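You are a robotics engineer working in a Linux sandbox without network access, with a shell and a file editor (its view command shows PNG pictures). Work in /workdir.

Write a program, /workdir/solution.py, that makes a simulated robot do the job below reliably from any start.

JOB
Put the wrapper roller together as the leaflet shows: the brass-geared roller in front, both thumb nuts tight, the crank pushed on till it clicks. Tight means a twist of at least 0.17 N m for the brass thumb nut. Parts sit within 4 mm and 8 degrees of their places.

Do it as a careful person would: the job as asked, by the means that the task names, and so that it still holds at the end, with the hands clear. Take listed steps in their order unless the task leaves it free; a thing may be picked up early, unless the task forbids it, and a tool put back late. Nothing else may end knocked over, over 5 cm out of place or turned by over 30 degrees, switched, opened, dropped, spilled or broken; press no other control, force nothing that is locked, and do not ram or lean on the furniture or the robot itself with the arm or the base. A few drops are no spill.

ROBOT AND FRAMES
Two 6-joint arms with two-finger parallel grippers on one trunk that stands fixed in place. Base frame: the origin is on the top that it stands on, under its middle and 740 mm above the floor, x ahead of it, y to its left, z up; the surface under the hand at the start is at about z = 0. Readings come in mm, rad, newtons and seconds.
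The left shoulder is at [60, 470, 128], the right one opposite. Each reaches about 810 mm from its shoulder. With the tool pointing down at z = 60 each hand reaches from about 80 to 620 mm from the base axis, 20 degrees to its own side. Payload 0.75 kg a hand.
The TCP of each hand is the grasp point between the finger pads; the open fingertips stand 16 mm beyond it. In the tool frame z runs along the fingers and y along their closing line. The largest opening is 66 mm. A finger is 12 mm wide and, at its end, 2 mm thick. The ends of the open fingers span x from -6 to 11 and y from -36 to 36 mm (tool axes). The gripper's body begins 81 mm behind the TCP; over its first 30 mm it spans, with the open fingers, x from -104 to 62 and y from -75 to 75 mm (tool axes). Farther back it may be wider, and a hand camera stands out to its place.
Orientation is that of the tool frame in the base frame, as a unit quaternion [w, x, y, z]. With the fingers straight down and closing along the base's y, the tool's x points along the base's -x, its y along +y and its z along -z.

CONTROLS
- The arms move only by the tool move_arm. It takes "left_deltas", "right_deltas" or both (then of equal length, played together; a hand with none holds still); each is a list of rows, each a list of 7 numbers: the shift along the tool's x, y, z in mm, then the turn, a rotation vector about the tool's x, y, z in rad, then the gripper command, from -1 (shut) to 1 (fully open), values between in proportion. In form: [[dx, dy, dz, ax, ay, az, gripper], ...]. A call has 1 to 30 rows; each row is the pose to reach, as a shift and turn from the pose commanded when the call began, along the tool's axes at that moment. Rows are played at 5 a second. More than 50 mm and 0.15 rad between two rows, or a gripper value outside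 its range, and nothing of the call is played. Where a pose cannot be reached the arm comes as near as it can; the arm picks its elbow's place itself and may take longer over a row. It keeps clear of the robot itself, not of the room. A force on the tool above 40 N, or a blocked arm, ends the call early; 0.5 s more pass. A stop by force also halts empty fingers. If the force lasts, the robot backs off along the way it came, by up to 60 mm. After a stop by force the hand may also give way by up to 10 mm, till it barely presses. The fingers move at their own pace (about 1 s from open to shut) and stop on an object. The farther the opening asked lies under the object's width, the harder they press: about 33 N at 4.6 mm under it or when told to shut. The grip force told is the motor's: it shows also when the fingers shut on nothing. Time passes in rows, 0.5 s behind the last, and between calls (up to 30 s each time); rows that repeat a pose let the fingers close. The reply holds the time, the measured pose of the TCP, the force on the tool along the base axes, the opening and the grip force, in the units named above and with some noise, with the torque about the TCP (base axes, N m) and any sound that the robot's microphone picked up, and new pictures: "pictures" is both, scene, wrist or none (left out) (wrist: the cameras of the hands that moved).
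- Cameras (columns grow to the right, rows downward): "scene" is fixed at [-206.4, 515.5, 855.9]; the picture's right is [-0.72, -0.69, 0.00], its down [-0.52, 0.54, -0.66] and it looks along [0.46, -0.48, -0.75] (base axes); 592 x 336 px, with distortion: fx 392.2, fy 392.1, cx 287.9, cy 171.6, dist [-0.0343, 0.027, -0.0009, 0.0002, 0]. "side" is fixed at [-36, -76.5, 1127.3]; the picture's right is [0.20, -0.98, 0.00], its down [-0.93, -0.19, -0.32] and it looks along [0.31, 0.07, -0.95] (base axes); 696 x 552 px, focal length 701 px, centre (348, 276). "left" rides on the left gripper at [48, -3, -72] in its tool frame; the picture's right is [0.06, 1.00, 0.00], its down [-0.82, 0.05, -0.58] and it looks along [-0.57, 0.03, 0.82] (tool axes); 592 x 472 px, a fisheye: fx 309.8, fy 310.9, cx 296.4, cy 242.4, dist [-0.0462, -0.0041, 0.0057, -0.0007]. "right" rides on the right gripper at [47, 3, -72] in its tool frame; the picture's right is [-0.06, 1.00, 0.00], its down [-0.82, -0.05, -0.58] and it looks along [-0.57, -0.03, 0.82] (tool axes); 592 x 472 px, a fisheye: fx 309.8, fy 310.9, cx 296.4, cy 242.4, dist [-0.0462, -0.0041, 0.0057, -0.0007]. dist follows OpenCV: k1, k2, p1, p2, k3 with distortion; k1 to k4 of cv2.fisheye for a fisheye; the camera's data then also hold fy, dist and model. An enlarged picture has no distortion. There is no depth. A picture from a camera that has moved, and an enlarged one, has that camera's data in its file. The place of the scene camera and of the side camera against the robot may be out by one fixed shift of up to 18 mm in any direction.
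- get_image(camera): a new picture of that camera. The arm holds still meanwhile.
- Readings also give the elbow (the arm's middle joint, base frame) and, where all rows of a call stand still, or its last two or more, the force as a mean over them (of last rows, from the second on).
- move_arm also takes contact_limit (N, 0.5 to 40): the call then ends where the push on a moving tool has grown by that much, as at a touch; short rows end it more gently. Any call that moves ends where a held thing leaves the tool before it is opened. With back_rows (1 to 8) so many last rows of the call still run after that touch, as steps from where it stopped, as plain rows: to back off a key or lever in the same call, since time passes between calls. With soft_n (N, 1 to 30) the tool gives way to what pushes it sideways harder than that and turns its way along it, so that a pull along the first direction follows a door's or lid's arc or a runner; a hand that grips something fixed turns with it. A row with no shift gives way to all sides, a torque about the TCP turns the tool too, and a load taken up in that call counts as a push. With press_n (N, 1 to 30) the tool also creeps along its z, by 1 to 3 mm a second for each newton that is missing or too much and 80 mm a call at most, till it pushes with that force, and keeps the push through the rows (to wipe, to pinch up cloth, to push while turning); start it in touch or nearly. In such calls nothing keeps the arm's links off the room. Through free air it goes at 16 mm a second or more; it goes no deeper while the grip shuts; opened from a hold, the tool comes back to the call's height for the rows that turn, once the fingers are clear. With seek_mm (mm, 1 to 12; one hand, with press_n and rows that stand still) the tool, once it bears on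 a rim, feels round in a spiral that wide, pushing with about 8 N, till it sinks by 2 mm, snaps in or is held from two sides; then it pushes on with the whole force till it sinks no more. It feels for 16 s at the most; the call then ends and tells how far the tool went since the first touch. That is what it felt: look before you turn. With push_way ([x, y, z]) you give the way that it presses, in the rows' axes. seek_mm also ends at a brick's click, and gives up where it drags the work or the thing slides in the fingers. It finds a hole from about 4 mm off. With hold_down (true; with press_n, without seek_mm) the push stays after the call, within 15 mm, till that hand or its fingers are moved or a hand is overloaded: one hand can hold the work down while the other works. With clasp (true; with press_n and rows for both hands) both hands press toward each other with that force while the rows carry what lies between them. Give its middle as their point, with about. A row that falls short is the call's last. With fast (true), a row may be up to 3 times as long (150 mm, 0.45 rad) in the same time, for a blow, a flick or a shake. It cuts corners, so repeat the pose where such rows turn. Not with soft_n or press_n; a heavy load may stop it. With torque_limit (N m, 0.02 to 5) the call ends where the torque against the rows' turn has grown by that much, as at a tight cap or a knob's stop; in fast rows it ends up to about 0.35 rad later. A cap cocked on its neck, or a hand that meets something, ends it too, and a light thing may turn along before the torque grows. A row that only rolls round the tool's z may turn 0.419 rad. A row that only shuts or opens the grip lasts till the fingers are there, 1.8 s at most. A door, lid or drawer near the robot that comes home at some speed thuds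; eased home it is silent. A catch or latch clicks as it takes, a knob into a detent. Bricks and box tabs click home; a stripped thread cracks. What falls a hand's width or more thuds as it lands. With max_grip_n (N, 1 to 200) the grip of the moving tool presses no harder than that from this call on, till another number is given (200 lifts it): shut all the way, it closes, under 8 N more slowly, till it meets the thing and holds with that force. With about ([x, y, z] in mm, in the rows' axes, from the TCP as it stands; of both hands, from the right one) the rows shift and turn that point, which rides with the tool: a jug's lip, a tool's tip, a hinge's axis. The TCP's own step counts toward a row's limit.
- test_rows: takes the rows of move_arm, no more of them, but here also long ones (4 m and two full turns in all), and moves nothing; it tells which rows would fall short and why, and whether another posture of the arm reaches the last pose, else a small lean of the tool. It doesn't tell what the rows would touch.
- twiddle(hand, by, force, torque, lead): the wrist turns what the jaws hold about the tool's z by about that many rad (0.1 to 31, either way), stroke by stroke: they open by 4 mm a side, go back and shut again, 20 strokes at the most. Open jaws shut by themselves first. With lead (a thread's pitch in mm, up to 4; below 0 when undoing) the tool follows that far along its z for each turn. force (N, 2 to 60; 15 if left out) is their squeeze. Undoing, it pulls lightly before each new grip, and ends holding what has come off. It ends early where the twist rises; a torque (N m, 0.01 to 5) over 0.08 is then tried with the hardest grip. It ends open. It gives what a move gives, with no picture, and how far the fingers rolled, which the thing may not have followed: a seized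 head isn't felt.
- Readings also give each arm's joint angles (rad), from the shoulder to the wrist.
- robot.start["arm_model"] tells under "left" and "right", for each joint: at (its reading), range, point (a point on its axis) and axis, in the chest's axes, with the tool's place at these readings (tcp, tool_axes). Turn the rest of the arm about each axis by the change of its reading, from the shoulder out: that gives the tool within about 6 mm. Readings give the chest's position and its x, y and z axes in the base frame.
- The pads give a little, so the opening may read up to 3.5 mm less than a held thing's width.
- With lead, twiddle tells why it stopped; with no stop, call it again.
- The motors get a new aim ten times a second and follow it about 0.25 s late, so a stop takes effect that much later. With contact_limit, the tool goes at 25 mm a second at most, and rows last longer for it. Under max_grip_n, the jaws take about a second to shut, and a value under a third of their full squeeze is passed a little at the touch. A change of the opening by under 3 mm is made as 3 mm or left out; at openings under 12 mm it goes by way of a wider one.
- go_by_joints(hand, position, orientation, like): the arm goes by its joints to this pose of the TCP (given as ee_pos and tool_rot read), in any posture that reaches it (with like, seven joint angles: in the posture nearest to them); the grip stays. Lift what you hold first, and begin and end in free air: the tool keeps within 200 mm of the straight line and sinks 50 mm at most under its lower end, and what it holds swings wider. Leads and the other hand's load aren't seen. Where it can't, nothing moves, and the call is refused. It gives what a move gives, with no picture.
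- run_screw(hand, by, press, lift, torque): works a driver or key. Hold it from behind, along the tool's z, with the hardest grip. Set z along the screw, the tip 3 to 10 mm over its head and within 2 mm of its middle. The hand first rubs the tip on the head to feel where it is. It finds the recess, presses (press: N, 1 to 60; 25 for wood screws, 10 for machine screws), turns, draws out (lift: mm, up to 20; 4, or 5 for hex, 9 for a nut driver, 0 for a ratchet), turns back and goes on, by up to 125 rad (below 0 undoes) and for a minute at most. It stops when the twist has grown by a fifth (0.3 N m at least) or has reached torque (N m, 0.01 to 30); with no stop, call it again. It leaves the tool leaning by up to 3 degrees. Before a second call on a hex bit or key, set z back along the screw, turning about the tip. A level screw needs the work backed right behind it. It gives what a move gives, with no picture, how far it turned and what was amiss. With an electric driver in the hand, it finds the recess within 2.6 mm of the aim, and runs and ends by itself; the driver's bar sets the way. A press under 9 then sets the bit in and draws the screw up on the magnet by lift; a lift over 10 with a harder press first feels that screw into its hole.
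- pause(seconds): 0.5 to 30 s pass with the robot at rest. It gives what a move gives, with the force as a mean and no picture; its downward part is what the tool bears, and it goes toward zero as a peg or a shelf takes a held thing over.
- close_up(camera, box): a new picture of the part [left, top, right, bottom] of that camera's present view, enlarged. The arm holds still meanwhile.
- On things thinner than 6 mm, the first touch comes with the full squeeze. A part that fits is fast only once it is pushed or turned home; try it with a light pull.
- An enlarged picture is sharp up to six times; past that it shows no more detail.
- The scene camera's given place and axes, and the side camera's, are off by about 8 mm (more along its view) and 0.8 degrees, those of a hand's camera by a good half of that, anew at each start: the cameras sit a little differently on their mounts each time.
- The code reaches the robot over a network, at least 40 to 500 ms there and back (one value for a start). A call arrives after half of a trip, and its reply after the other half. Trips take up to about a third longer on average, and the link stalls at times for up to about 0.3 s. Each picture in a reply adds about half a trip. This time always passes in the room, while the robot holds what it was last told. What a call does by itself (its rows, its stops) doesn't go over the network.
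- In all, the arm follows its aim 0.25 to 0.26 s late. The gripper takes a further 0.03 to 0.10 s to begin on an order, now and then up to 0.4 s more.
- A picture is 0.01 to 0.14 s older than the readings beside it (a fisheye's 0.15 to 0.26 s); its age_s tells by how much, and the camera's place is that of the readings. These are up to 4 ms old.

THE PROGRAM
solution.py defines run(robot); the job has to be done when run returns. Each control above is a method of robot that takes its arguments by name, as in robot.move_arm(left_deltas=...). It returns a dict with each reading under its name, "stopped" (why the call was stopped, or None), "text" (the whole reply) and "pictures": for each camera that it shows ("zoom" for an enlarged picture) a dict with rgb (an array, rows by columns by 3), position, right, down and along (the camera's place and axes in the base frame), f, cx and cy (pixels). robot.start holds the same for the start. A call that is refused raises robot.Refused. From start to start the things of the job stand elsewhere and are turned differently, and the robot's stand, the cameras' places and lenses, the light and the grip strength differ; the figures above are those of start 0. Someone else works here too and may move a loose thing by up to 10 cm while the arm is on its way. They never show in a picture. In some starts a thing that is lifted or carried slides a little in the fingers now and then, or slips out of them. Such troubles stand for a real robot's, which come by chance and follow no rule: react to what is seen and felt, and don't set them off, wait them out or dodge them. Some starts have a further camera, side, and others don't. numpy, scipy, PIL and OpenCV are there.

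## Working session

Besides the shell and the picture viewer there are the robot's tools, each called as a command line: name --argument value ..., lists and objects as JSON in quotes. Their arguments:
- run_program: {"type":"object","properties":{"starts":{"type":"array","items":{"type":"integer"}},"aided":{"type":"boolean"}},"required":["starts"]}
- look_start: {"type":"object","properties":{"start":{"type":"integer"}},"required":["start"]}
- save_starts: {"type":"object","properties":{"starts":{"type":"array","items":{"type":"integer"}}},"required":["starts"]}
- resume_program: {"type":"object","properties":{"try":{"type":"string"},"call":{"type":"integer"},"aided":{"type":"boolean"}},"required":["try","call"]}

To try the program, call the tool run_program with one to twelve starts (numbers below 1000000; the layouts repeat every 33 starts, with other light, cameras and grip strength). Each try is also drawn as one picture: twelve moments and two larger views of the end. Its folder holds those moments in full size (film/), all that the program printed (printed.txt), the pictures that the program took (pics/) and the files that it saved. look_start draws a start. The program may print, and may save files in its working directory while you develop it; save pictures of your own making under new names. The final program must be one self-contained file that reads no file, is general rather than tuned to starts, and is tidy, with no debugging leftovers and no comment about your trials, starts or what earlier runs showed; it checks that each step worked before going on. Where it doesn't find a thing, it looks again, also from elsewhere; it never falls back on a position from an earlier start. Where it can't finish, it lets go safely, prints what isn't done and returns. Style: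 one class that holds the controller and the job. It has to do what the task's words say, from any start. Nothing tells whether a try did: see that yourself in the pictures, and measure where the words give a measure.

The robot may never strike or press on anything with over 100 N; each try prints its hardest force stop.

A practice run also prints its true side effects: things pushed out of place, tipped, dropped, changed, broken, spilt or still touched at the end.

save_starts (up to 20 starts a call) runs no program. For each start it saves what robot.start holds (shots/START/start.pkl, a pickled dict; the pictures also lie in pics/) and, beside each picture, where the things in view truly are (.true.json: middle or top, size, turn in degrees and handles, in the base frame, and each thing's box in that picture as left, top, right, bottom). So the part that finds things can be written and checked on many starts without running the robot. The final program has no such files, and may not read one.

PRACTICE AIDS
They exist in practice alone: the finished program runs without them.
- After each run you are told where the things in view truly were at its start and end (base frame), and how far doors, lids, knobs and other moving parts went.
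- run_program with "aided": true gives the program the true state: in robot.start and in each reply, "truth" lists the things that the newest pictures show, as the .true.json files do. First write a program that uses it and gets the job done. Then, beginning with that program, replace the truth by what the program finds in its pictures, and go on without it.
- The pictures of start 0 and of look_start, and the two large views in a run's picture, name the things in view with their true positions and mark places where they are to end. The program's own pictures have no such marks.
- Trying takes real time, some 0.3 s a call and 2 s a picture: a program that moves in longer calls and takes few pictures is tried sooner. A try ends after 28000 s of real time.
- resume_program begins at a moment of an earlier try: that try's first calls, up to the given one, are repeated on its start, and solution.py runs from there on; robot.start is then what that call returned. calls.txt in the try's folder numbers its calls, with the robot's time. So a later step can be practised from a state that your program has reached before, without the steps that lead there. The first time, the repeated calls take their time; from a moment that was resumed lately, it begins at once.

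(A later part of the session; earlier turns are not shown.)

```bash
cd /workdir && cat src/f_plan.py src/g_handle.py
```

```text
    # ------------------------------------------------------------ choosing a hand, a hold and a way

    def access(self, arm, hold, place, route, obstacles, play):
        """The cost of having a part in this hold at place, coming or going by route, and the opening to use there.

        play lists by how much the fingers might open, the best first."""
        tool = place @ hold.tool
        stops = [tool @ pose(-Z * BACK * share) for share in (0, 0.4, 1)] + [moved(tool, shift) for shift in route]
        postures = [readings_for(arm, stop) for stop in stops]
        if any(q is None for q in postures):
            return np.inf, None
        cost = max(strain(q) for q in postures)
        own_foot = FIXTURES[1 + HANDS.index(arm.hand)]
        if clearance(link_bodies(arm.hand, postures[0]), [body for body in obstacles if body is not own_foot]) < 10:
            return np.inf, None
        best = np.inf, None
        for rank, extra in enumerate(play):
            opening, room = min(hold.width + extra, WIDEST), 5.0
            for k, stop in enumerate(stops):
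                bodies = hand_bodies(stop, opening if k < 3 else hold.width)
                room = min(clearance(bodies, obstacles, room), *(lowest(*body) for body in bodies))
                if room < (-0.8 if arm.held else 0.4):
                    break
            else:
                best = min(best, (cost + 0.4 * rank + (5 - room) ** 2 / 12, opening), key=lambda one: one[0])
                if room > 3:
                    break
        return best

    def seat_targets(self, sort):
        """The free seats of a sort, in every way round that the part can sit there."""
        taken = [thing.seat[:3, 3] for thing in self.things if thing.seat is not None]
        route = sort.route @ self.frame.pose[:3, :3].T
        return [SimpleNamespace(seat=seat @ flip, place=self.frame.pose @ seat @ flip, route=route, drop=sort.drop,
                                cost=rank / 2, leads_on=lambda: True)
                for rank, seat in enumerate(sort.seats) for flip in sort.turns
                if all(np.linalg.norm(seat[:3, 3] - other) > 12 for other in taken)]

    def delivery(self, arm, hold, targets, obstacles, limit=np.inf):
        """The cheapest way to leave a part held so at one of the targets; None if none is cheaper than limit."""
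        best = None
        for target in targets:
            way = -unit(target.route[-1])
            for drop in range(0, target.drop + 1, 3):
                if target.cost + drop / 12 >= limit:
                    break
                cost, opening = self.access(arm, hold, moved(target.place, -way * drop), target.route + way * drop,
                                            obstacles, (14, 8, 5))
                if cost + target.cost + drop / 12 < limit and target.leads_on():
                    limit = cost + target.cost + drop / 12
                    best = SimpleNamespace(target=target, drop=drop, opening=opening, cost=limit)
        return best

    def spot_targets(self, thing, obstacles):
        """Free places on the board where a part can be put down so that a hand can take it on to a seat."""
        def can_take(place, options):
            return any(self.access(arm, hold, place, [LIFT * Z], obstacles, (24, 16))[0] < 3 for _, arm, hold in options)

        sort, seats = thing.sort, self.seat_targets(thing.sort)
        onward = [(arm, hold, self.delivery(arm, hold, seats, obstacles)) for arm in self.arms for hold in sort.holds]
        onward = [(arm, hold, hold.cost + leave.cost) for arm, hold, leave in onward if leave]
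        others = [body for body in obstacles if body[0] is not BOARD]
        targets = []
        for (x, y), rest, yaw in itertools.product(SPOTS, sort.rests, range(0, 360, 30)):
            place = self.board.pose @ pose((x, y, BOARD_TOP), turn(Z * yaw * DEG)) @ rest
            under = ground(self.board, apply(place, sort.form.corners))
            place = moved(place, Z * (under.max() - BOARD_TOP))
            room = clearance([(sort.bulk, place)], others, 30)
            if under.min() < under.max() or room < 10:
                continue
            options = []
            for arm, hold, cost in onward:
                tool = place @ hold.tool
                q = readings_for(arm, tool @ pose(-Z * BACK)) if tool[2, 2] < -0.5 else None
                options += [] if q is None else [(cost + strain(q), arm, hold)]
            if options:
                options.sort(key=lambda option: option[0])
                leads_on = functools.cache(functools.partial(can_take, place, options[:3]))
                targets.append(SimpleNamespace(seat=None, place=place, route=np.array([20 * Z]), drop=0,
                                               cost=options[0][0] + (30 - room) / 10, leads_on=leads_on))
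        return sorted(targets, key=lambda target: target.cost)

    def choose(self, thing, targets, obstacles):
        """The best hand and hold for taking a part to one of the targets; None if there is none."""
        best, limit = None, np.inf
        for hold, arm in itertools.product(sorted(thing.sort.holds, key=lambda one: one.cost), self.arms):
            if hold.cost >= limit:
                break
            cost, opening = self.access(arm, hold, thing.pose, [LIFT * Z], obstacles, (24, 16, 10))
            leave = self.delivery(arm, hold, targets, obstacles, limit - hold.cost - cost) if opening else None
            if leave:
                limit = hold.cost + cost + leave.cost
                best = SimpleNamespace(arm=arm, hold=hold, opening=opening, leave=leave, cost=limit)
        return best

    def plan(self, thing):
        """How to take a part to its seat, or else to a place from which it can go on."""
        obstacles = self.obstacles([thing])
        best = self.choose(thing, self.seat_targets(thing.sort), obstacles)
        return best or self.choose(thing, self.spot_targets(thing, obstacles), obstacles)

    # ------------------------------------------------------------ watching a part

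    def refit(self, views, thing, starts, doubt, good=0.8, reaches=(24, 12, 5, 3)):
        """Fits a part alone from one start after another, till so good a share of its outline is found; keeps the best."""
        screens, tried = [self.frame] + [other for other in self.things if other is not thing], []
        for start in starts:
            thing.pose = start
            fit(views, [thing], [belief(thing, start, doubt)], reaches, screens)
            tried.append((thing.support, thing.pose))
            if thing.support > good:
                break
        thing.support, thing.pose = max(tried, key=lambda one: one[0])

    def inspect(self, thing, arms, shifts=(6 * X, -6 * X, 6 * Y, -6 * Y)):
        """Looks at a part that isn't in a hand; False if it isn't about where it was thought to be."""
        views, before = self.look(*arms), thing.pose
        self.study(views, learn=False)
        if lowest(thing.form, before) < BOARD_TOP + 4:
            mean, doubt = resting(thing.form, before, self.board)
        else:
            mean, doubt = before, spread(3, 4)
        self.refit(views, thing, [moved(mean, shift) for shift in (0 * Z, *shifts)], doubt)
        self.study(views, [thing], [belief(thing, mean, doubt)], (5, 3))
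        if thing.support < 0.5:
            thing.pose = before
        return thing.support >= 0.5

    def check_hold(self, arm, watched=False):
        """Looks how the part sits in the fingers and where the hand is, with the other hand too if that watches."""
        views = self.look(arm, self.other(arm)) if watched else self.look(arm)
        hand, thing, to_part = views[0].carrier, arm.held, adjoint(inverse(arm.hold))
        self.check_grip(arm)
        doubt = to_part @ HOLD_DOUBT @ to_part.T
        thing.pose = hand.pose @ arm.hold
        self.study(views, learn=False)
        self.refit(views, thing, [hand.pose @ step(slide) @ arm.hold for slide in SLIDES], doubt)
        self.study(views, [thing], [belief(thing, arm.hold, doubt, hand)], (5, 3))
        self.log('  hold', twist_of(inverse(hand.pose) @ thing.pose @ inverse(arm.hold)), arm.gap, 'at', inverse(self.frame.pose) @ thing.pose @ pose(thing.form.centre), self.true(thing.sort.name) if watched else '')  # DEV
        if thing.support > 0.4:
            arm.hold = inverse(hand.pose) @ thing.pose

    def post_lookout(self, arm, tools):
        """Sends the other hand to where it best sees the held part at the last of these poses; False if there is no place."""
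        partner, form, place = self.other(arm), arm.held.form, tools[-1] @ arm.hold
        busy = [body for tool in tools for body in self.bodies(arm, tool, WIDEST) + link_bodies(arm.hand, self.reach(arm, tool))]
        screens = [SimpleNamespace(form=one, pose=there) for one, there in self.obstacles() + hand_bodies(tools[-1], arm.gap)]
        part, centre = SimpleNamespace(form=form, pose=place), apply(place, form.centre)
        x, y, _ = centre - SHOULDER[partner.hand]
        scale, options = np.repeat((1, form.radius), 3), []
        partner.opening = WIDEST
        for turned, lean, roll, distance in itertools.product((0, 25, -25, 50, -50), (25, 45, 65), (0, 140, -140), (260, 320, 380)):
            tool = aimed(pointing(np.arctan2(y, x) / DEG + turned, lean, roll), centre, distance)
            q = readings_for(partner, tool)
            if q is None or self.room_for(partner, q, self.obstacles()) < 19:
                continue
            if clearance(hand_bodies(tool, WIDEST) + link_bodies(partner.hand, q), busy, 45) < 45:
                continue
            view = SimpleNamespace(**{**vars(partner.view), 'carrier': SimpleNamespace(pose=tool),
                                      'blinds': hand_bodies(pose(), WIDEST)[:4]})
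            edges = visible_edges(view, part, screens, 5)
            slopes = edge_slopes(edges, part)[edges.free] / scale
            doubt = np.trace(np.linalg.inv(slopes.T @ slopes + np.eye(6)))
            options.append((doubt + (strain(q) + abs(roll) / 300) / 10, q))
        if options:
            self.log('  lookout', len(options), min(o[0] for o in options))  # DEV
            self.travel(partner, min(options, key=lambda option: option[0])[1])
        return bool(options)

    def forget(self, thing):
        """Strikes a part off what is known; the search for it begins where it last was."""
        self.things = [other for other in self.things if other is not thing]
        self.last_place = apply(thing.pose, thing.form.centre)

    def locate(self, sort):
        """A part of a sort that is still to be mounted; looks for one near by and then all over if none is known."""
        for attempt in range(4):
            loose = [thing for thing in self.things if thing.sort is sort and thing.seat is None]
            if loose:
                return max(loose, key=lambda thing: thing.pose[2, 3] > 60)
            if attempt == 0 and self.last_place is not None:
                middle, arm = self.last_place[:2], self.arms[int(self.last_place[1] < 0)]
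                x, y = middle - SHOULDER[arm.hand][:2]
                views = [self.overlook(arm, middle, np.arctan2(y, x) / DEG + turned) for turned in (-35, 35)]
                bounds = middle - 190, middle + 190
            elif attempt < 3:
                views, bounds = self.survey(25 * attempt - 25), TABLE
            self.last_place, views = None, [view for view in views if view]
            for view in views:
                self.study([view], reaches=(20, 10, 5, 3))
            if views and attempt < 3:
                self.take_stock(views, bounds)
        raise RuntimeError(f'no {sort.name} was found')

    # ------------------------------------------------------------ handling a part

    def hover(self, arm, tool, thing):
        """The farthest of some poses behind a tool pose that is in reach and clear."""
        obstacles = self.obstacles([thing])
        for back in (55, 42):
            q = readings_for(arm, tool @ pose(-Z * back))
            if q is not None and self.room_for(arm, q, obstacles) > 8:
                return tool @ pose(-Z * back)
        return tool @ pose(-Z * BACK)

    def take(self, thing):
        """Picks a part up, unless a close look shows it so far off that it needs a new plan."""
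        plan, before = self.plan(thing), thing.pose
        if plan is None:
            self.forget(thing)
            raise RuntimeError(f'no hand can take the {thing.sort.name}')
        arm, hold = plan.arm, plan.hold
        self.log('PLAN', thing.sort.name, thing.pose, plan.arm.hand, plan.cost, 'open', plan.opening, 'to', plan.leave.target.place, plan.leave.drop, plan.leave.opening)  # DEV
        self.park(self.other(arm))
        arm.opening = plan.opening
        self.travel(arm, self.reach(arm, self.hover(arm, thing.pose @ hold.tool, thing)))
        if not self.inspect(thing, [arm]):
            self.forget(thing)
            raise RuntimeError(f'the {thing.sort.name} is not where it was')
        self.log('  seen', twist_of(inverse(before) @ thing.pose))  # DEV
        if apart(before, thing.pose) > 7:
            return
        tool = thing.pose @ hold.tool
        self.settle(arm, tool @ pose(-Z * 24), tool[:3, 2], 1.3)
        self.line(arm, tool, 0.3)
        self.log('  at grasp', twist_of(inverse(tool) @ self.tool(arm)))  # DEV
        self.set_fingers(arm, 0)
        self.log('  shut', twist_of(inverse(tool) @ self.tool(arm)), arm.gap)  # DEV
        if abs(arm.gap - hold.width + 1) > 5 or arm.gap < 0.7:
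            self.set_fingers(arm, plan.opening)
            raise RuntimeError(f'the fingers did not shut on the {thing.sort.name}')
        reached = inverse(tool) @ self.tool(arm)
        arm.held, arm.width, arm.tries = thing, hold.width, 0
        arm.hold = inverse(hold.tool @ step(twist_of(reached) * (1, 0, 1, 0, 1, 0)))
        self.line(arm, moved(tool, LIFT * Z), 0.3, learn=0.7)
        self.check_grip(arm)

    @staticmethod
    def check_grip(arm):
        if arm.gap < 0.7:
            raise RuntimeError(f'the {arm.held.sort.name} has left the fingers')

    def tool_for(self, arm, target, offset):
        """The tool's pose with the part that it holds at an offset from a target."""
        place = target.place if target.seat is None else self.frame.pose @ target.seat
        return moved(place, offset) @ inverse(arm.hold)

    def align(self, arm, target, offset, way, watched):
        """Brings the held part to an offset from a target, by sight."""
        form = arm.held.form
        for _ in range(3):
            self.check_hold(arm, watched)
            tool, points = self.tool_for(arm, target, offset), apply(arm.hold, 0.7 * box(*zip(form.low, form.high)))
            far = apart(self.tool(arm), tool)
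            off = self.settle(arm, tool, way, 2.0 if target.seat is None else arm.held.sort.slack, points)
            self.log('  align', far, off)  # DEV
            if far < 4:
                break

    def advance(self, arm, tool, enough, stride=5.0, lag=7.5):
        """Brings the held part on in short steps, keeping it on its line, till the hand is at a pose or stays behind by lag.

        Where it is held up more than enough mm short of there, it feels about sideways. Tells how far short it ends."""
        start, point = true_tool(arm, arm.goal), apply(arm.hold, arm.held.form.centre)
        length, way = np.linalg.norm(tool[:3, 3] - start[:3, 3]), unit(tool[:3, 3] - start[:3, 3])
        sideways, feeling = along_z(tool[:3, 3], way)[:3, :2], list(FEELING)
        gone, trim, aside = 0.0, np.zeros(2), np.zeros(2)
        while True:
            short = (tool[:3, 3] - self.tool(arm)[:3, 3]) @ way
            held_up = short - (length - gone) > lag
            if short < 1 or held_up and (short < enough or not feeling):
                return short
            miss = (apply(self.tool(arm), point) - apply(between(start, tool, min(gone / length, 1)), point)) @ sideways - aside
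            trim = np.clip(trim - 0.5 * miss * (np.linalg.norm(miss) > 0.4), -3, 3)
            if held_up:
                aside = feeling.pop(0)
            else:
                gone += np.clip(short - 0.5, 1.5, stride)
            shift = way * max(gone - length, 0) + sideways @ (trim + aside)
            self.line(arm, moved(between(start, tool, min(gone / length, 1)), shift))
            self.check_grip(arm)
            self.log('    step', length - gone, self.tool(arm)[:3, 3] - true_tool(arm, arm.goal)[:3, 3] + sideways @ (trim + aside), sideways @ trim, self.reply[arm.hand + '_ft_force'])  # DEV

    def release(self, arm, opening):
        """Opens the fingers and draws them off the part."""
        thing, tool = arm.held, self.tool(arm)
        if apart(true_tool(arm, arm.goal), tool) > 2.5:
            self.relax(arm)
        thing.pose, arm.held = tool @ arm.hold, None
        self.set_fingers(arm, opening)
        self.line(arm, self.hover(arm, tool, thing), 0.3)

    def onward(self, arm):
        """Where and how to leave the held part: in its seat if the hold allows, else on a free spot."""
        hold, obstacles = SimpleNamespace(tool=inverse(arm.hold), width=arm.width), self.obstacles()
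        leave = self.delivery(arm, hold, self.seat_targets(arm.held.sort), obstacles) if arm.tries < 4 else None
        leave = leave or self.delivery(arm, hold, self.spot_targets(arm.held, obstacles), obstacles)
        if leave is None:
            raise RuntimeError(f'there is no place for the {arm.held.sort.name}')
        return leave

    def deliver(self, arm):
        """Takes the held part to its target, lets go of it there and looks how it lies."""
        thing, leave = arm.held, self.onward(arm)
        target, way = leave.target, -unit(leave.target.route[-1])
        self.log('DELIVER', thing.sort.name, arm.hand, leave.cost, 'to', target.place, leave.drop, leave.opening)  # DEV
        arm.tries += 1
        tools = [self.tool_for(arm, target, offset) for offset in target.route]
        if apart(self.tool(arm), tools[0]) > 15:
            self.park(self.other(arm))
        self.travel(arm, self.reach(arm, tools[0]))
        end = self.tool_for(arm, target, -way * leave.drop)
        watched = self.post_lookout(arm, [end, end @ pose(-Z * 55), *tools])
        arm.way_out = list(tools[:1])
        for k, offset in enumerate(target.route):
            if k and self.advance(arm, self.tool_for(arm, target, offset), 4, 8) > 4:
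                raise RuntimeError(f'the {thing.sort.name} was held up on its way')
            self.align(arm, target, offset, way, watched)
            arm.way_out.insert(0, self.tool(arm))
        if thing.sort is CRANK and target.seat is not None:  # DEV
            self.crank_test(arm, target)  # DEV
        enough = np.inf if target.seat is None else max(4, target.drop - leave.drop)
        short = self.advance(arm, self.tool_for(arm, target, -way * (leave.drop or -1)), enough)
        self.log('  short', short, self.true(thing.sort.name))  # DEV
        if short > enough:
            raise RuntimeError(f'the {thing.sort.name} did not go in')
        arm.way_out = []
        self.frame.covariance = self.frame.covariance + FRAME_DOUBT * (target.seat is not None)
        self.release(arm, leave.opening)
        self.set_fingers(arm, WIDEST)
        if target.seat is not None:
            self.confirm(thing, target.seat, arm, watched)
        elif not self.inspect(thing, self.arms if watched else [arm]):
            self.forget(thing)

    def in_seat(self, thing, seat, arms):
        """Whether pictures show a part in a seat about as well as anywhere near it; leaves it where they show it best."""
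        views, sort = self.look(*arms), thing.sort
        self.study(views, learn=False)
        place, way = self.frame.pose @ seat, self.frame.pose[:3, :3] @ unit(sort.route[-1])
        self.refit(views, thing, [moved(place, way * rise) for rise in (0, 6, 12, 20, 28)], spread(3, 4), good=1)
        free, free_pose = thing.support, thing.pose
        self.refit(views, thing, [place], SEAT_DOUBT, reaches=(8, 5, 3))
        self.log('  left at', sort.name, 'free', free, inverse(self.frame.pose) @ free_pose, 'seat', thing.support, thing.count, inverse(self.frame.pose) @ thing.pose, self.true(sort.name))  # DEV
        if thing.support < free - 0.12 or not seated(sort, place, thing.pose):
            thing.support, thing.pose = free, free_pose
        self.study(views, [thing], [belief(thing, thing.pose, spread(0.2, 0.1))], (3,))
        return thing.support > 0.5 and seated(sort, place, thing.pose)

    def confirm(self, thing, seat, arm, watched):
        """Looks, if need be from two heights, whether a part that was let go is in its seat, and notes that."""
        arms = [arm, self.other(arm)] if watched else [arm]
        thing.seat = None
        if not self.in_seat(thing, seat, arms):
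            self.follow(arm, [self.raised(arm, arm.q, 60)], 0.6)
            if not self.in_seat(thing, seat, arms):
                if thing.support < 0.5:
                    self.forget(thing)
                raise RuntimeError(f'the {thing.sort.name} is not in its seat')
        thing.seat = inverse(self.frame.pose) @ thing.pose

    # ------------------------------------------------------------ the nuts

    def wrench(self, seat):
        """The hand for turning a nut down into a seat, and its pose on the frame: as upright as the reach allows, wound back."""
        middle = apply(self.frame.pose @ seat, 11 * Z)
        for lean, arm in itertools.product(range(12), self.arms[::1 if middle[1] > 0 else -1]):
            x, y, _ = middle - SHOULDER[arm.hand]
            tool = pose(middle, pointing(np.arctan2(y, x) / DEG, lean)) @ pose(-9 * Z)
            q = readings_for(arm, tool)
            if q is not None and readings_for(arm, tool @ pose(-Z * 18)) is not None:
                q[5] = -SIGN[arm.hand] * WOUND_BACK
                return arm, inverse(self.frame.pose) @ true_tool(arm, q)
        raise RuntimeError('no hand reaches the nut')

    def tighten(self, nut):
        """Turns a nut down in long strokes till it is snug; it is tight once it then stands a short stroke with a proof twist."""
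        stud = min(NUT.seats, key=lambda seat: np.linalg.norm(seat[:3, 3] - nut.seat[:3, 3]))
        seat = moved(stud, -Z * THREAD)
        arm, hold = self.wrench(seat)
        self.park(self.other(arm))
        arm.opening = 46
        self.travel(arm, self.reach(arm, self.frame.pose @ hold @ pose(-Z * 14)))
        self.study(self.look(arm))
        snug, proofs = False, itertools.chain(PROOFS, itertools.repeat(PROOFS[-1]))
        for stroke in range(20):
            tool = self.frame.pose @ hold @ pose(axes=turn(Z * 0.12 * (stroke % 3)))
            self.roll(arm, SIGN[arm.hand] * (self.reach(arm, tool)[5] - arm.goal[5]))
            if apart(self.tool(arm), tool) > 2.5:
                self.settle(arm, tool, tool[:3, 2], 1.0, tries=4)
                self.relax(arm)
            self.set_fingers(arm, 0)
            if abs(arm.gap - 22) < 3 and snug:
                nut.tight, snug = self.roll(arm, 0.6, 0.12, torque_limit=next(proofs)), False
            elif abs(arm.gap - 22) < 3:
                snug = self.roll(arm, STROKE, 0.25, torque_limit=SNUG)
            astray = abs(arm.gap - 22) > 3 or apart(self.tool(arm), tool, 0) > 7
            self.set_fingers(arm, 40)
            if nut.tight or astray:
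                break
        self.frame.covariance = self.frame.covariance + FRAME_DOUBT
        self.follow(arm, [self.raised(arm, arm.q, 15), self.raised(arm, arm.q, 50)], 0.4)
        self.set_fingers(arm, WIDEST)
        nut.tight = nut.tight and self.in_seat(nut, seat, [arm])
        if not nut.tight:
            raise RuntimeError('a nut did not get tight')
        nut.seat = seat

    # ------------------------------------------------------------ the job

    def recover(self):
        """After a step that failed: takes note of what has left the fingers and gets the hands into free air."""
        self.frame.covariance = self.frame.covariance + FRAME_DOUBT
        for arm in self.arms:
            if arm.held and arm.gap < 0.7:
                arm.held.pose = self.tool(arm) @ arm.hold
                self.forget(arm.held)
                arm.held = None
            way_out, arm.way_out = arm.way_out, []
            if not way_out and not arm.held and self.room_for(arm, arm.q, self.obstacles()) < 5:
                way_out = [self.tool(arm) @ pose(-Z * BACK)]
            for tool in way_out:
                if readings_for(arm, tool) is not None:
                    self.line(arm, tool, 0.3)
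            for _ in range(5):
                if self.room_for(arm, arm.q, self.obstacles()) < 3:
                    self.follow(arm, [self.raised(arm, arm.q, 25)], 0.3)

    def slack_nuts(self):
        return [thing for thing in self.things if thing.sort is NUT and thing.seat is not None and not thing.tight]

    def done(self, sort):
        seats_taken = sum(thing.sort is sort and thing.seat is not None for thing in self.things)
        return seats_taken == len(sort.seats) and not (sort is NUT and self.slack_nuts())

    def mount(self, sort):
        """Gets all parts of a sort into their seats, going on from however things stand after a mishap."""
        failures, trouble = 0, None
        while not self.done(sort):
            try:
                if trouble:
                    trouble = None
                    self.recover()
                arm = next((arm for arm in self.arms if arm.held), None)
                self.mark('step ' + sort.name)  # DEV
                if arm:
                    self.deliver(arm)
                elif self.slack_nuts():
                    self.tighten(self.slack_nuts()[0])
                else:
                    self.take(self.locate(sort))
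            except RuntimeError as error:
                self.log('TROUBLE', error)  # DEV
                failures, trouble = failures + 1, error
                if failures > PATIENCE:
                    raise
```

```bash
cd /workdir && cat src/c_vision.py src/c_wsearch.py
```

```text
# ---------------------------------------------------------------- pictures

def ramp(value, low, high):
    return np.clip((value - low) / (high - low), 0, 1)


def likeness(colour, rgb):
    """How well pixels suit a part's colour, from 0 to 1."""
    r, g, b = np.moveaxis(np.asarray(rgb, np.float32), -1, 0)
    top = np.maximum(np.maximum(r, g), b)
    if colour == 'red':
        return ramp((r - np.maximum(g, b)) / (r + 12), 0.17, 0.33) * ramp((g - b) / (r + 12), 0.36, 0.22)
    if colour == 'blue':
        return ramp((b - r) / (b + 12), 0.27, 0.42) * ramp((b - g) / (b + 12), 0.05, 0.15)
    if colour == 'yellow':
        return ramp((np.minimum(r, g) - b) / (top + 12), 0.27, 0.42)
    if colour == 'green':
        return ramp((g - np.maximum(r, b)) / (g + 12), 0.05, 0.13) * ramp(b / (g + 1), 0.3, 0.45)
    if colour == 'pale':
        return ramp((top - np.minimum(np.minimum(r, g), b)) / (top + 12), 0.33, 0.2)
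    if colour == 'dark':
        return ramp(top, 90, 55) * ramp(top - np.minimum(np.minimum(r, g), b), 30, 15)
    return np.ones_like(r)


def pixels(view, points):
    """Where points in the camera's own axes show in its picture."""
    x, y, z = np.moveaxis(points, -1, 0)
    k = view.dist
    if view.model == 'fisheye':
        radius = np.hypot(x, y) + 1e-9
        angle = np.arctan2(radius, z)
        scale = angle * np.polyval([k[3], k[2], k[1], k[0], 1], np.minimum(angle, 1.6) ** 2) / radius
        x, y = x * scale, y * scale
    else:
        x, y = x / np.maximum(z, 1e-3), y / np.maximum(z, 1e-3)
        if view.model == 'radial':
            rr = np.minimum(x * x + y * y, 2)
            scale = np.polyval([k[4], k[1], k[0], 1], rr)
            x, y = (x * scale + 2 * k[2] * x * y + k[3] * (rr + 2 * x * x),
                    y * scale + 2 * k[3] * x * y + k[2] * (rr + 2 * y * y))
    return np.stack([view.f * x + view.cx - 0.5, view.fy * y + view.cy - 0.5], axis=-1)


def in_picture(view, spots, margin=2):
    rows, columns = view.rgb.shape[:2]
    inside = np.all((spots > margin) & (spots < np.array([columns, rows]) - 1 - margin), axis=-1)
    if view.model == 'fisheye':
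        inside &= np.hypot(spots[..., 0] - view.cx, spots[..., 1] - view.cy) < 1.02 * view.f
    return inside


def sample(image, spots):
    spots = np.clip(spots, -1e4, 1e4).astype(np.float32)
    return cv2.remap(image, spots[..., 0], spots[..., 1], cv2.INTER_LINEAR, borderMode=cv2.BORDER_REPLICATE)


def camera_in(picture):
    axes = np.c_[picture['right'], picture['down'], picture['along']]
    return pose(picture['position'], Rotation.from_matrix(axes).as_matrix())


def make_view(picture, carrier, mount=np.eye(4), blinds=()):
    """A picture from a camera that sits at mount on carrier; blinds are (shape, pose on the carrier) pairs."""
    rgb = np.asarray(picture['rgb'])
    return SimpleNamespace(rgb=rgb, soft=cv2.GaussianBlur(rgb.astype(np.float32), (0, 0), 0.7), f=picture['f'],
                           fy=picture.get('fy', picture['f']), cx=picture['cx'], cy=picture['cy'],
                           model=picture.get('model'), dist=picture.get('dist'), carrier=carrier, mount=mount,
                           blinds=blinds, shows=None)


def camera_of(view):
    return view.carrier.pose @ view.mount


def hit_distance(view, rays, things, blinds=True):
    """How far each ray from the camera gets before it meets one of the things or the camera's own hand."""
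    eye = camera_of(view)[:3, 3]
    placed = [(thing.form, thing.pose) for thing in things]
    placed += [(form, view.carrier.pose @ place) for form, place in view.blinds if blinds]
    distance = np.full(len(rays), np.inf)
    for form, place in placed:
        distance = np.minimum(distance, first_hit(form, apply(inverse(place), eye), rays @ place[:3, :3]))
    return distance


def visible_edges(view, thing, others, spacing):
    """The edge points of a thing that a view should show, about spacing pixels apart."""
    form, camera = thing.form, camera_of(view)
    eye = apply(inverse(thing.pose), camera[:3, 3])
    distance = np.linalg.norm(form.points - eye, axis=1)
    rays = (form.points - eye) / distance[:, None]
    front_one, front_two = np.sum(form.one * rays, axis=1) < 0, np.sum(form.two * rays, axis=1) < 0
    outline = front_one != front_two
    across = np.cross(rays, form.along)
    seen_length = np.linalg.norm(across, axis=1) * form.length * view.f / distance
    keep = np.where(form.smooth, outline, front_one | front_two) & (form.rank * spacing < seen_length)
    across = unit(across) * np.where(np.sum(across * (form.one + form.two), axis=1) < 0, -1, 1)[:, None]
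    rays, across = rays @ thing.pose[:3, :3].T, across @ thing.pose[:3, :3].T
    keep[keep] = in_picture(view, pixels(view, rays[keep] @ camera[:3, :3]))
    keep[keep] = hit_distance(view, rays[keep], [thing] + others) > distance[keep] - 0.6
    index = np.flatnonzero(keep)
    beside = unit(rays[index] + across[index] * 3 / view.f)
    free = outline[index] & np.isinf(hit_distance(view, beside, [thing], blinds=False))
    return SimpleNamespace(view=view, thing=thing, index=index, rays=rays[index], across=across[index],
                           distance=distance[index], free=free)


def find_edges(edges, reach):
    """Adds to each edge point the best few steps in colour within reach pixels across it."""
    view, axes = edges.view, camera_of(edges.view)[:3, :3]
    offsets = np.arange(-reach - 3, reach + 4.0)
    rays = (edges.rays[:, None] + edges.across[:, None] * offsets[:, None] / view.f) @ axes
    sideways = (np.cross(edges.rays, edges.across) @ axes)[:, None] * 1.2 / view.f
    spots = pixels(view, rays)
    colours = (sample(view.soft, spots) + sample(view.soft, pixels(view, rays + sideways))
               + sample(view.soft, pixels(view, rays - sideways))) / 3
    change = colours[:, 2:] - colours[:, :-2]
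    grey = change.mean(axis=2, keepdims=True)
    change = np.sqrt(grey[..., 0] ** 2 + 3 * np.sum((change - grey) ** 2, axis=2))
    before, here, after = change[:, 1:-3], change[:, 2:-2], change[:, 3:-1]
    contrast = here / (2.5 + 0.04 * colours[:, 3:-3].mean(axis=2))
    weight = ramp(contrast, 0.6, 3) * (here >= before) * (here > after) * in_picture(view, spots[:, 3:-3])
    colour = edges.thing.form.colour
    like = likeness(colour or 'pale', colours)
    inner, outer = np.maximum(like[:, 1:-5], like[:, :-6]), np.minimum(like[:, 5:-1], like[:, 6:])
    if colour in (None, 'pale'):
        weight *= (inner if colour else 1) * (1 - 0.6 * outer)
    else:
        weight *= inner * np.where(edges.free[:, None], 1 - 0.9 * outer, 0.6)
    fine = 0.5 * (before - after) / np.minimum(before - 2 * here + after, -1e-6)
    best = np.argsort(-weight * (1 - 0.3 * np.abs(offsets[3:-3]) / reach), axis=1)[:, :5]
    edges.weight = np.take_along_axis(weight, best, axis=1)
    edges.offset = np.take_along_axis(offsets[3:-3] + np.clip(fine, -0.5, 0.5), best, axis=1)


def edge_slopes(edges, holder):
    """How far each edge point moves across itself, in pixels, as if it rode on a holder that takes a small step."""
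    points = camera_of(edges.view)[:3, 3] + edges.rays * edges.distance[:, None]
    across = edges.across @ holder.pose[:3, :3]
    lever = np.cross(apply(inverse(holder.pose), points), across)
    return np.c_[across, lever] * (edges.view.f / edges.distance)[:, None]


def belief(holder, mean, covariance, base=None):
    """What is known of a pose beforehand; with base, of the pose as seen from that other holder."""
    return SimpleNamespace(holder=holder, mean=mean, weight=np.linalg.inv(covariance), base=base)


def fit(views, things, beliefs, reaches=(12, 5, 3), screens=(), spacing=5):
    """Moves every holder that has a belief till the things' edges lie on those in the pictures.

    Leaves with each holder its covariance and what the pictures alone tell of it, and with each thing
    its support and its detail: the shares of its outline and of its other edges that were found."""
    holders = list({id(b.holder): b.holder for b in beliefs}.values())
    slot = {id(h): slice(6 * k, 6 * k + 6) for k, h in enumerate(holders)}
    size = 6 * len(holders)
    for reach in reaches:
        known, pull = np.zeros((size, size)), np.zeros(size)
        for b in beliefs:
            seen = b.holder.pose if b.base is None else inverse(b.base.pose) @ b.holder.pose
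            slope = np.zeros((6, size))
            slope[:, slot[id(b.holder)]] = np.eye(6)
            if id(b.base) in slot:
                slope[:, slot[id(b.base)]] = -adjoint(inverse(seen))
            known += slope.T @ b.weight @ slope
            pull -= slope.T @ b.weight @ twist_of(inverse(b.mean) @ seen)
        sets = []
        for view, thing in ((view, thing) for view in views for thing in view.shows or things):
            others = [other for other in (*(view.shows or things), *screens) if other is not thing]
            edges = visible_edges(view, thing, others, spacing)
            if len(edges.index):
                find_edges(edges, reach)
                edges.slope = np.zeros((len(edges.index), size))
                for holder, sign in ((thing, 1), (view.carrier, -1)):
                    if id(holder) in slot:
                        edges.slope[:, slot[id(holder)]] += sign * edge_slopes(edges, holder)
                edges.noise = np.hypot(0.5, 0.25 * view.f / edges.distance)
                sets.append(edges)
        change, told = np.linalg.solve(known, pull), np.zeros((size, size))
        if sets:
            slope, offset, weight, noise = (np.concatenate([getattr(e, name) for e in sets])
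                                            for name in ('slope', 'offset', 'weight', 'noise'))
            change = np.zeros(size)
            for blur in np.geomspace(reach / 2, max(reach / 8, 0.5), 10):
                width = np.hypot(blur, noise)
                vote = weight * np.exp(-0.5 * ((offset - (slope @ change)[:, None]) / width[:, None]) ** 2)
                vote /= vote.sum(axis=1, keepdims=True) + 0.15
                firmness = 0.25 / (noise ** 2 + 0.2 * blur ** 2)
                told = (slope.T * vote.sum(axis=1) * firmness) @ slope
                change = np.linalg.solve(known + told, pull + slope.T @ ((vote * offset).sum(axis=1) * firmness))
        for holder in holders:
            holder.pose = holder.pose @ step(change[slot[id(holder)]])
    covariance = np.linalg.inv(known + told)
    for holder in holders:
        holder.covariance = covariance[slot[id(holder)], slot[id(holder)]]
    for thing in things:
        outline, inner = [], []
        for e in sets:
            if e.thing is thing:
                miss = np.abs(e.offset - (e.slope @ change)[:, None]) / (1 + e.noise[:, None])
                e.found = np.max((miss < 1) * np.minimum(1, 3 * e.weight), axis=1)
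                outline += list(e.found[e.free])
                inner += list(e.found[~e.free])
        thing.count, thing.support = len(outline), sum(outline) / (len(outline) + 3)
        thing.detail = (sum(inner) + 3) / (len(inner) + 4)
    return sets




# ---------------------------------------------------------------- searching the table for a part

CELL, LEVEL, BEARINGS = 2.5, 4.0, 8


def ground(board, points):
    """Height of the table or the board under points."""
    x, y, _ = np.moveaxis(apply(inverse(board.pose), points), -1, 0)
    return BOARD_TOP * ((x > BOARD.low[0]) & (x < BOARD.high[0]) & (np.abs(y) < BOARD.high[1]))


def free_range(view, screens):
    """For every fourth pixel of a fisheye picture, how far one sees before the hand or a screen is in the way."""
    rows, columns = view.rgb.shape[:2]
    x, y = np.meshgrid((np.arange(0, columns, 4) + 0.5 - view.cx) / view.f, (np.arange(0, rows, 4) + 0.5 - view.cy) / view.fy)
    angles = np.linspace(0, 1.55, 60)
    radius = np.hypot(x, y) + 1e-9
    angle = np.interp(radius, angles * np.polyval([*view.dist[3::-1], 1], angles ** 2), angles)
    rays = np.dstack([x * np.sin(angle) / radius, y * np.sin(angle) / radius, np.cos(angle)]).reshape(-1, 3)
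    distance = hit_distance(view, rays @ camera_of(view)[:3, :3].T, screens).reshape(x.shape)
    return cv2.erode(np.minimum(distance, 2000).astype(np.float32), np.ones((3, 3)))


def search_area(views, board, low, high, screens=()):
    """A grid on the table that the pictures get laid onto, level by level."""
    grid = np.stack(np.meshgrid(np.arange(low[0], high[0], CELL), np.arange(low[1], high[1], CELL), 0.0, indexing='ij'), -1)
    grid = grid[:, :, 0]
    grid[..., 2] = BOARD_TOP if board is None else cv2.blur(ground(board, grid), (17, 17))
    return SimpleNamespace(views=views, ranges=[free_range(view, screens) for view in views], grid=grid, layers={})


def layer(area, level):
    """Maps of one level over the grid: edges by their bearing, and colours; means over the pictures that see there."""
    if level not in area.layers:
        maps, total = {}, np.full(area.grid.shape[:2], 0.03, np.float32)
        for view, free in zip(area.views, area.ranges):
            points = area.grid + Z * level * LEVEL
            local = apply(inverse(camera_of(view)), points)
            spots, distance = pixels(view, local), np.linalg.norm(local, axis=-1)
            steep = (camera_of(view)[2, 3] - points[..., 2]) / distance
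            seen = in_picture(view, spots, 4) & (distance < sample(free, spots / 4))
            weight = (seen * ramp(steep, 0.5, 0.9) * (300 / np.maximum(distance, 200)) ** 2).astype(np.float32)
            flat = sample(view.soft, spots)
            grey = flat.mean(axis=2, keepdims=True)
            channels = np.dstack([grey, 1.7 * (flat - grey)])
            dx, dy = (cv2.Sobel(channels, cv2.CV_32F, *order) / 4 for order in ((0, 1), (1, 0)))
            cosine, sine = np.sum(dx * dx - dy * dy, axis=2), np.sum(2 * dx * dy, axis=2)
            energy = np.hypot(cosine, sine) + 1e-6
            strength = ramp(np.sqrt(energy) / (2.5 + 0.04 * grey[..., 0]), 0.7, 3.5)
            for k in range(BEARINGS):
                agree = (cosine * np.cos(2 * np.pi * k / BEARINGS) + sine * np.sin(2 * np.pi * k / BEARINGS)) / energy
                maps[k] = maps.get(k, 0.01) + weight * (strength * np.maximum(agree, 0) ** 3).astype(np.float32)
            for colour in ('red', 'blue', 'yellow', 'pale', 'dark'):
                maps[colour] = maps.get(colour, 0.01) + weight * likeness(colour, flat)
            total += weight
        area.layers[level] = {key: np.pad((value / total * 250).astype(np.uint8), 70) for key, value in maps.items()}
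    return area.layers[level]


def template(sort, rest):
    """What shows of a resting part from above: points on its upper edges with their bearings, and points by colour."""
    above = make_view(dict(rgb=np.zeros((400, 400, 3)), f=3000, cx=200, cy=200),
                      SimpleNamespace(pose=pose(3000 * Z, turn(np.pi * X))))
    edges = visible_edges(above, SimpleNamespace(form=sort.form, pose=rest), [], sort.form.radius / 12 + 2)
    upper = np.maximum(sort.form.one[edges.index] @ rest[2, :3], sort.form.two[edges.index] @ rest[2, :3]) > 0.05
    upper &= np.abs(sort.form.along[edges.index] @ rest[2, :3]) < 0.9
    lines = np.c_[apply(rest, sort.form.points[edges.index]), np.arctan2(edges.across[:, 1], edges.across[:, 0])][upper]
    corners = apply(rest, sort.form.corners)
    targets = np.random.default_rng(0).uniform(corners.min(axis=0), corners.max(axis=0), (1500, 3))
    eye = apply(inverse(rest), 3000 * Z)
    rays = unit(apply(inverse(rest), targets) - eye)
    distance = first_hit(sort.form, eye, rays)
    hits = eye + rays[np.isfinite(distance)] * (distance[np.isfinite(distance), None] + 0.1)
    solid = np.maximum.reduceat(hits @ sort.form.planes[:, :3].T + sort.form.planes[:, 3], sort.form.starts, axis=1).argmin(axis=1)
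    tint = np.array(sort.tints, object)[solid]
    return lines, {colour: hits[tint == colour][:24] for colour in set(tint) if colour}


def matches(area, sort):
    """The resting poses at which a part's edges and colours suit the maps best, as (score, pose) pairs."""
    rows, columns = area.grid.shape[:2]

    def mean_at(points, keys):
        total = np.zeros((rows, columns), np.uint16)
        for (x, y, z), key in zip(points, keys):
            i, j = 70 + round(x / CELL), 70 + round(y / CELL)
            total += layer(area, round(z / LEVEL))[key][i:i + rows, j:j + columns]
        return total.astype(np.float32) / (250 * len(points))

    found = []
    for rest in sort.rests:
        lines, tints = template(sort, rest)
        repeats = sum(abs((rest @ flip @ inverse(rest))[2, 2] - 1) < 1e-6 for flip in sort.alike)
        span = 2 * np.pi / repeats
        yaws = np.linspace(0, span, int(np.ceil(span * np.hypot(lines[:, 0], lines[:, 1]).max() / 5)), endpoint=False)
        best, best_yaw = np.zeros((rows, columns), np.float32), np.zeros((rows, columns))
        for yaw in yaws:
            bearings = np.round((lines[:, 3] + yaw) * BEARINGS / np.pi).astype(int) % BEARINGS
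            score = mean_at(lines[:, :3] @ turn(Z * yaw).T, bearings)
            for colour, points in tints.items():
                score *= np.sqrt(mean_at(apply(pose(axes=turn(Z * yaw)) @ rest, points), [colour] * len(points)))
            best_yaw[score > best] = yaw
            best = np.maximum(best, score)
        peaks = np.argwhere((best == cv2.dilate(best, np.ones((9, 9)))) & (best > 0.2))
        found += [(best[i, j], pose(area.grid[i, j], turn(Z * best_yaw[i, j])) @ rest) for i, j in peaks]
    return sorted(found, key=lambda match: -match[0])[:40]


def resting(form, place, board):
    """A belief for a part that lies near place: sure of its height and tilt unless it lies across the board's edge."""
    corners = apply(place, form.corners)
    centre = apply(place, form.centre)
    carried = ground(board, centre + np.clip((corners - centre) * 1.1, -24, 24)).min()
    level = carried == ground(board, centre + (corners - centre) * 1.1).max()
    place = moved(place, Z * ((carried if level else BOARD_TOP / 2) - corners[:, 2].min()))
    doubt = spread((4, 4, 0.7), (0.7, 0.7, 6)) if level else spread((4, 4, 4), (8, 8, 6))
    to_part = adjoint(inverse(place) @ pose(centre))
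    return place, to_part @ doubt @ to_part.T


def overlaps(form, place, others):
    """Whether, seen from above, the inner part of a convex shape covers that of one of the others."""
    for other, there in others:
        for (one, here), (two, where) in itertools.permutations([(form, place), (other, there)]):
            points = apply(here, one.centre + np.vstack([(one.corners - one.centre) * share for share in (0, 0.35, 0.7)]))
            points[:, 2] = min(apply(where, two.centre)[2], apply(here, one.centre)[2] + 15)
            if depth_in(two, apply(inverse(where), points)).max() > 1:
                return True
    return False


def tint_share(views, thing, screens=()):
    """How well the pictures show a part's colours where its upper side is thought to be."""
    centred = moved(thing.pose, -thing.pose[:3, 3])
    shares = []
    for colour, points in template(thing.sort, centred)[1].items():
        points, votes = apply(thing.pose, points), [np.array([0.5])]
        for view in views:
            local = apply(inverse(camera_of(view)), points)
            spots = pixels(view, local)
            reach = hit_distance(view, unit(local) @ camera_of(view)[:3, :3].T, [thing, *screens])
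            seen = in_picture(view, spots) & (reach > np.linalg.norm(local, axis=1) - 1.5)
            votes.append(likeness(colour, sample(view.soft, spots[None])[0])[seen])
        shares.append(np.concatenate(votes).mean())
    return min(shares, default=1.0)
```

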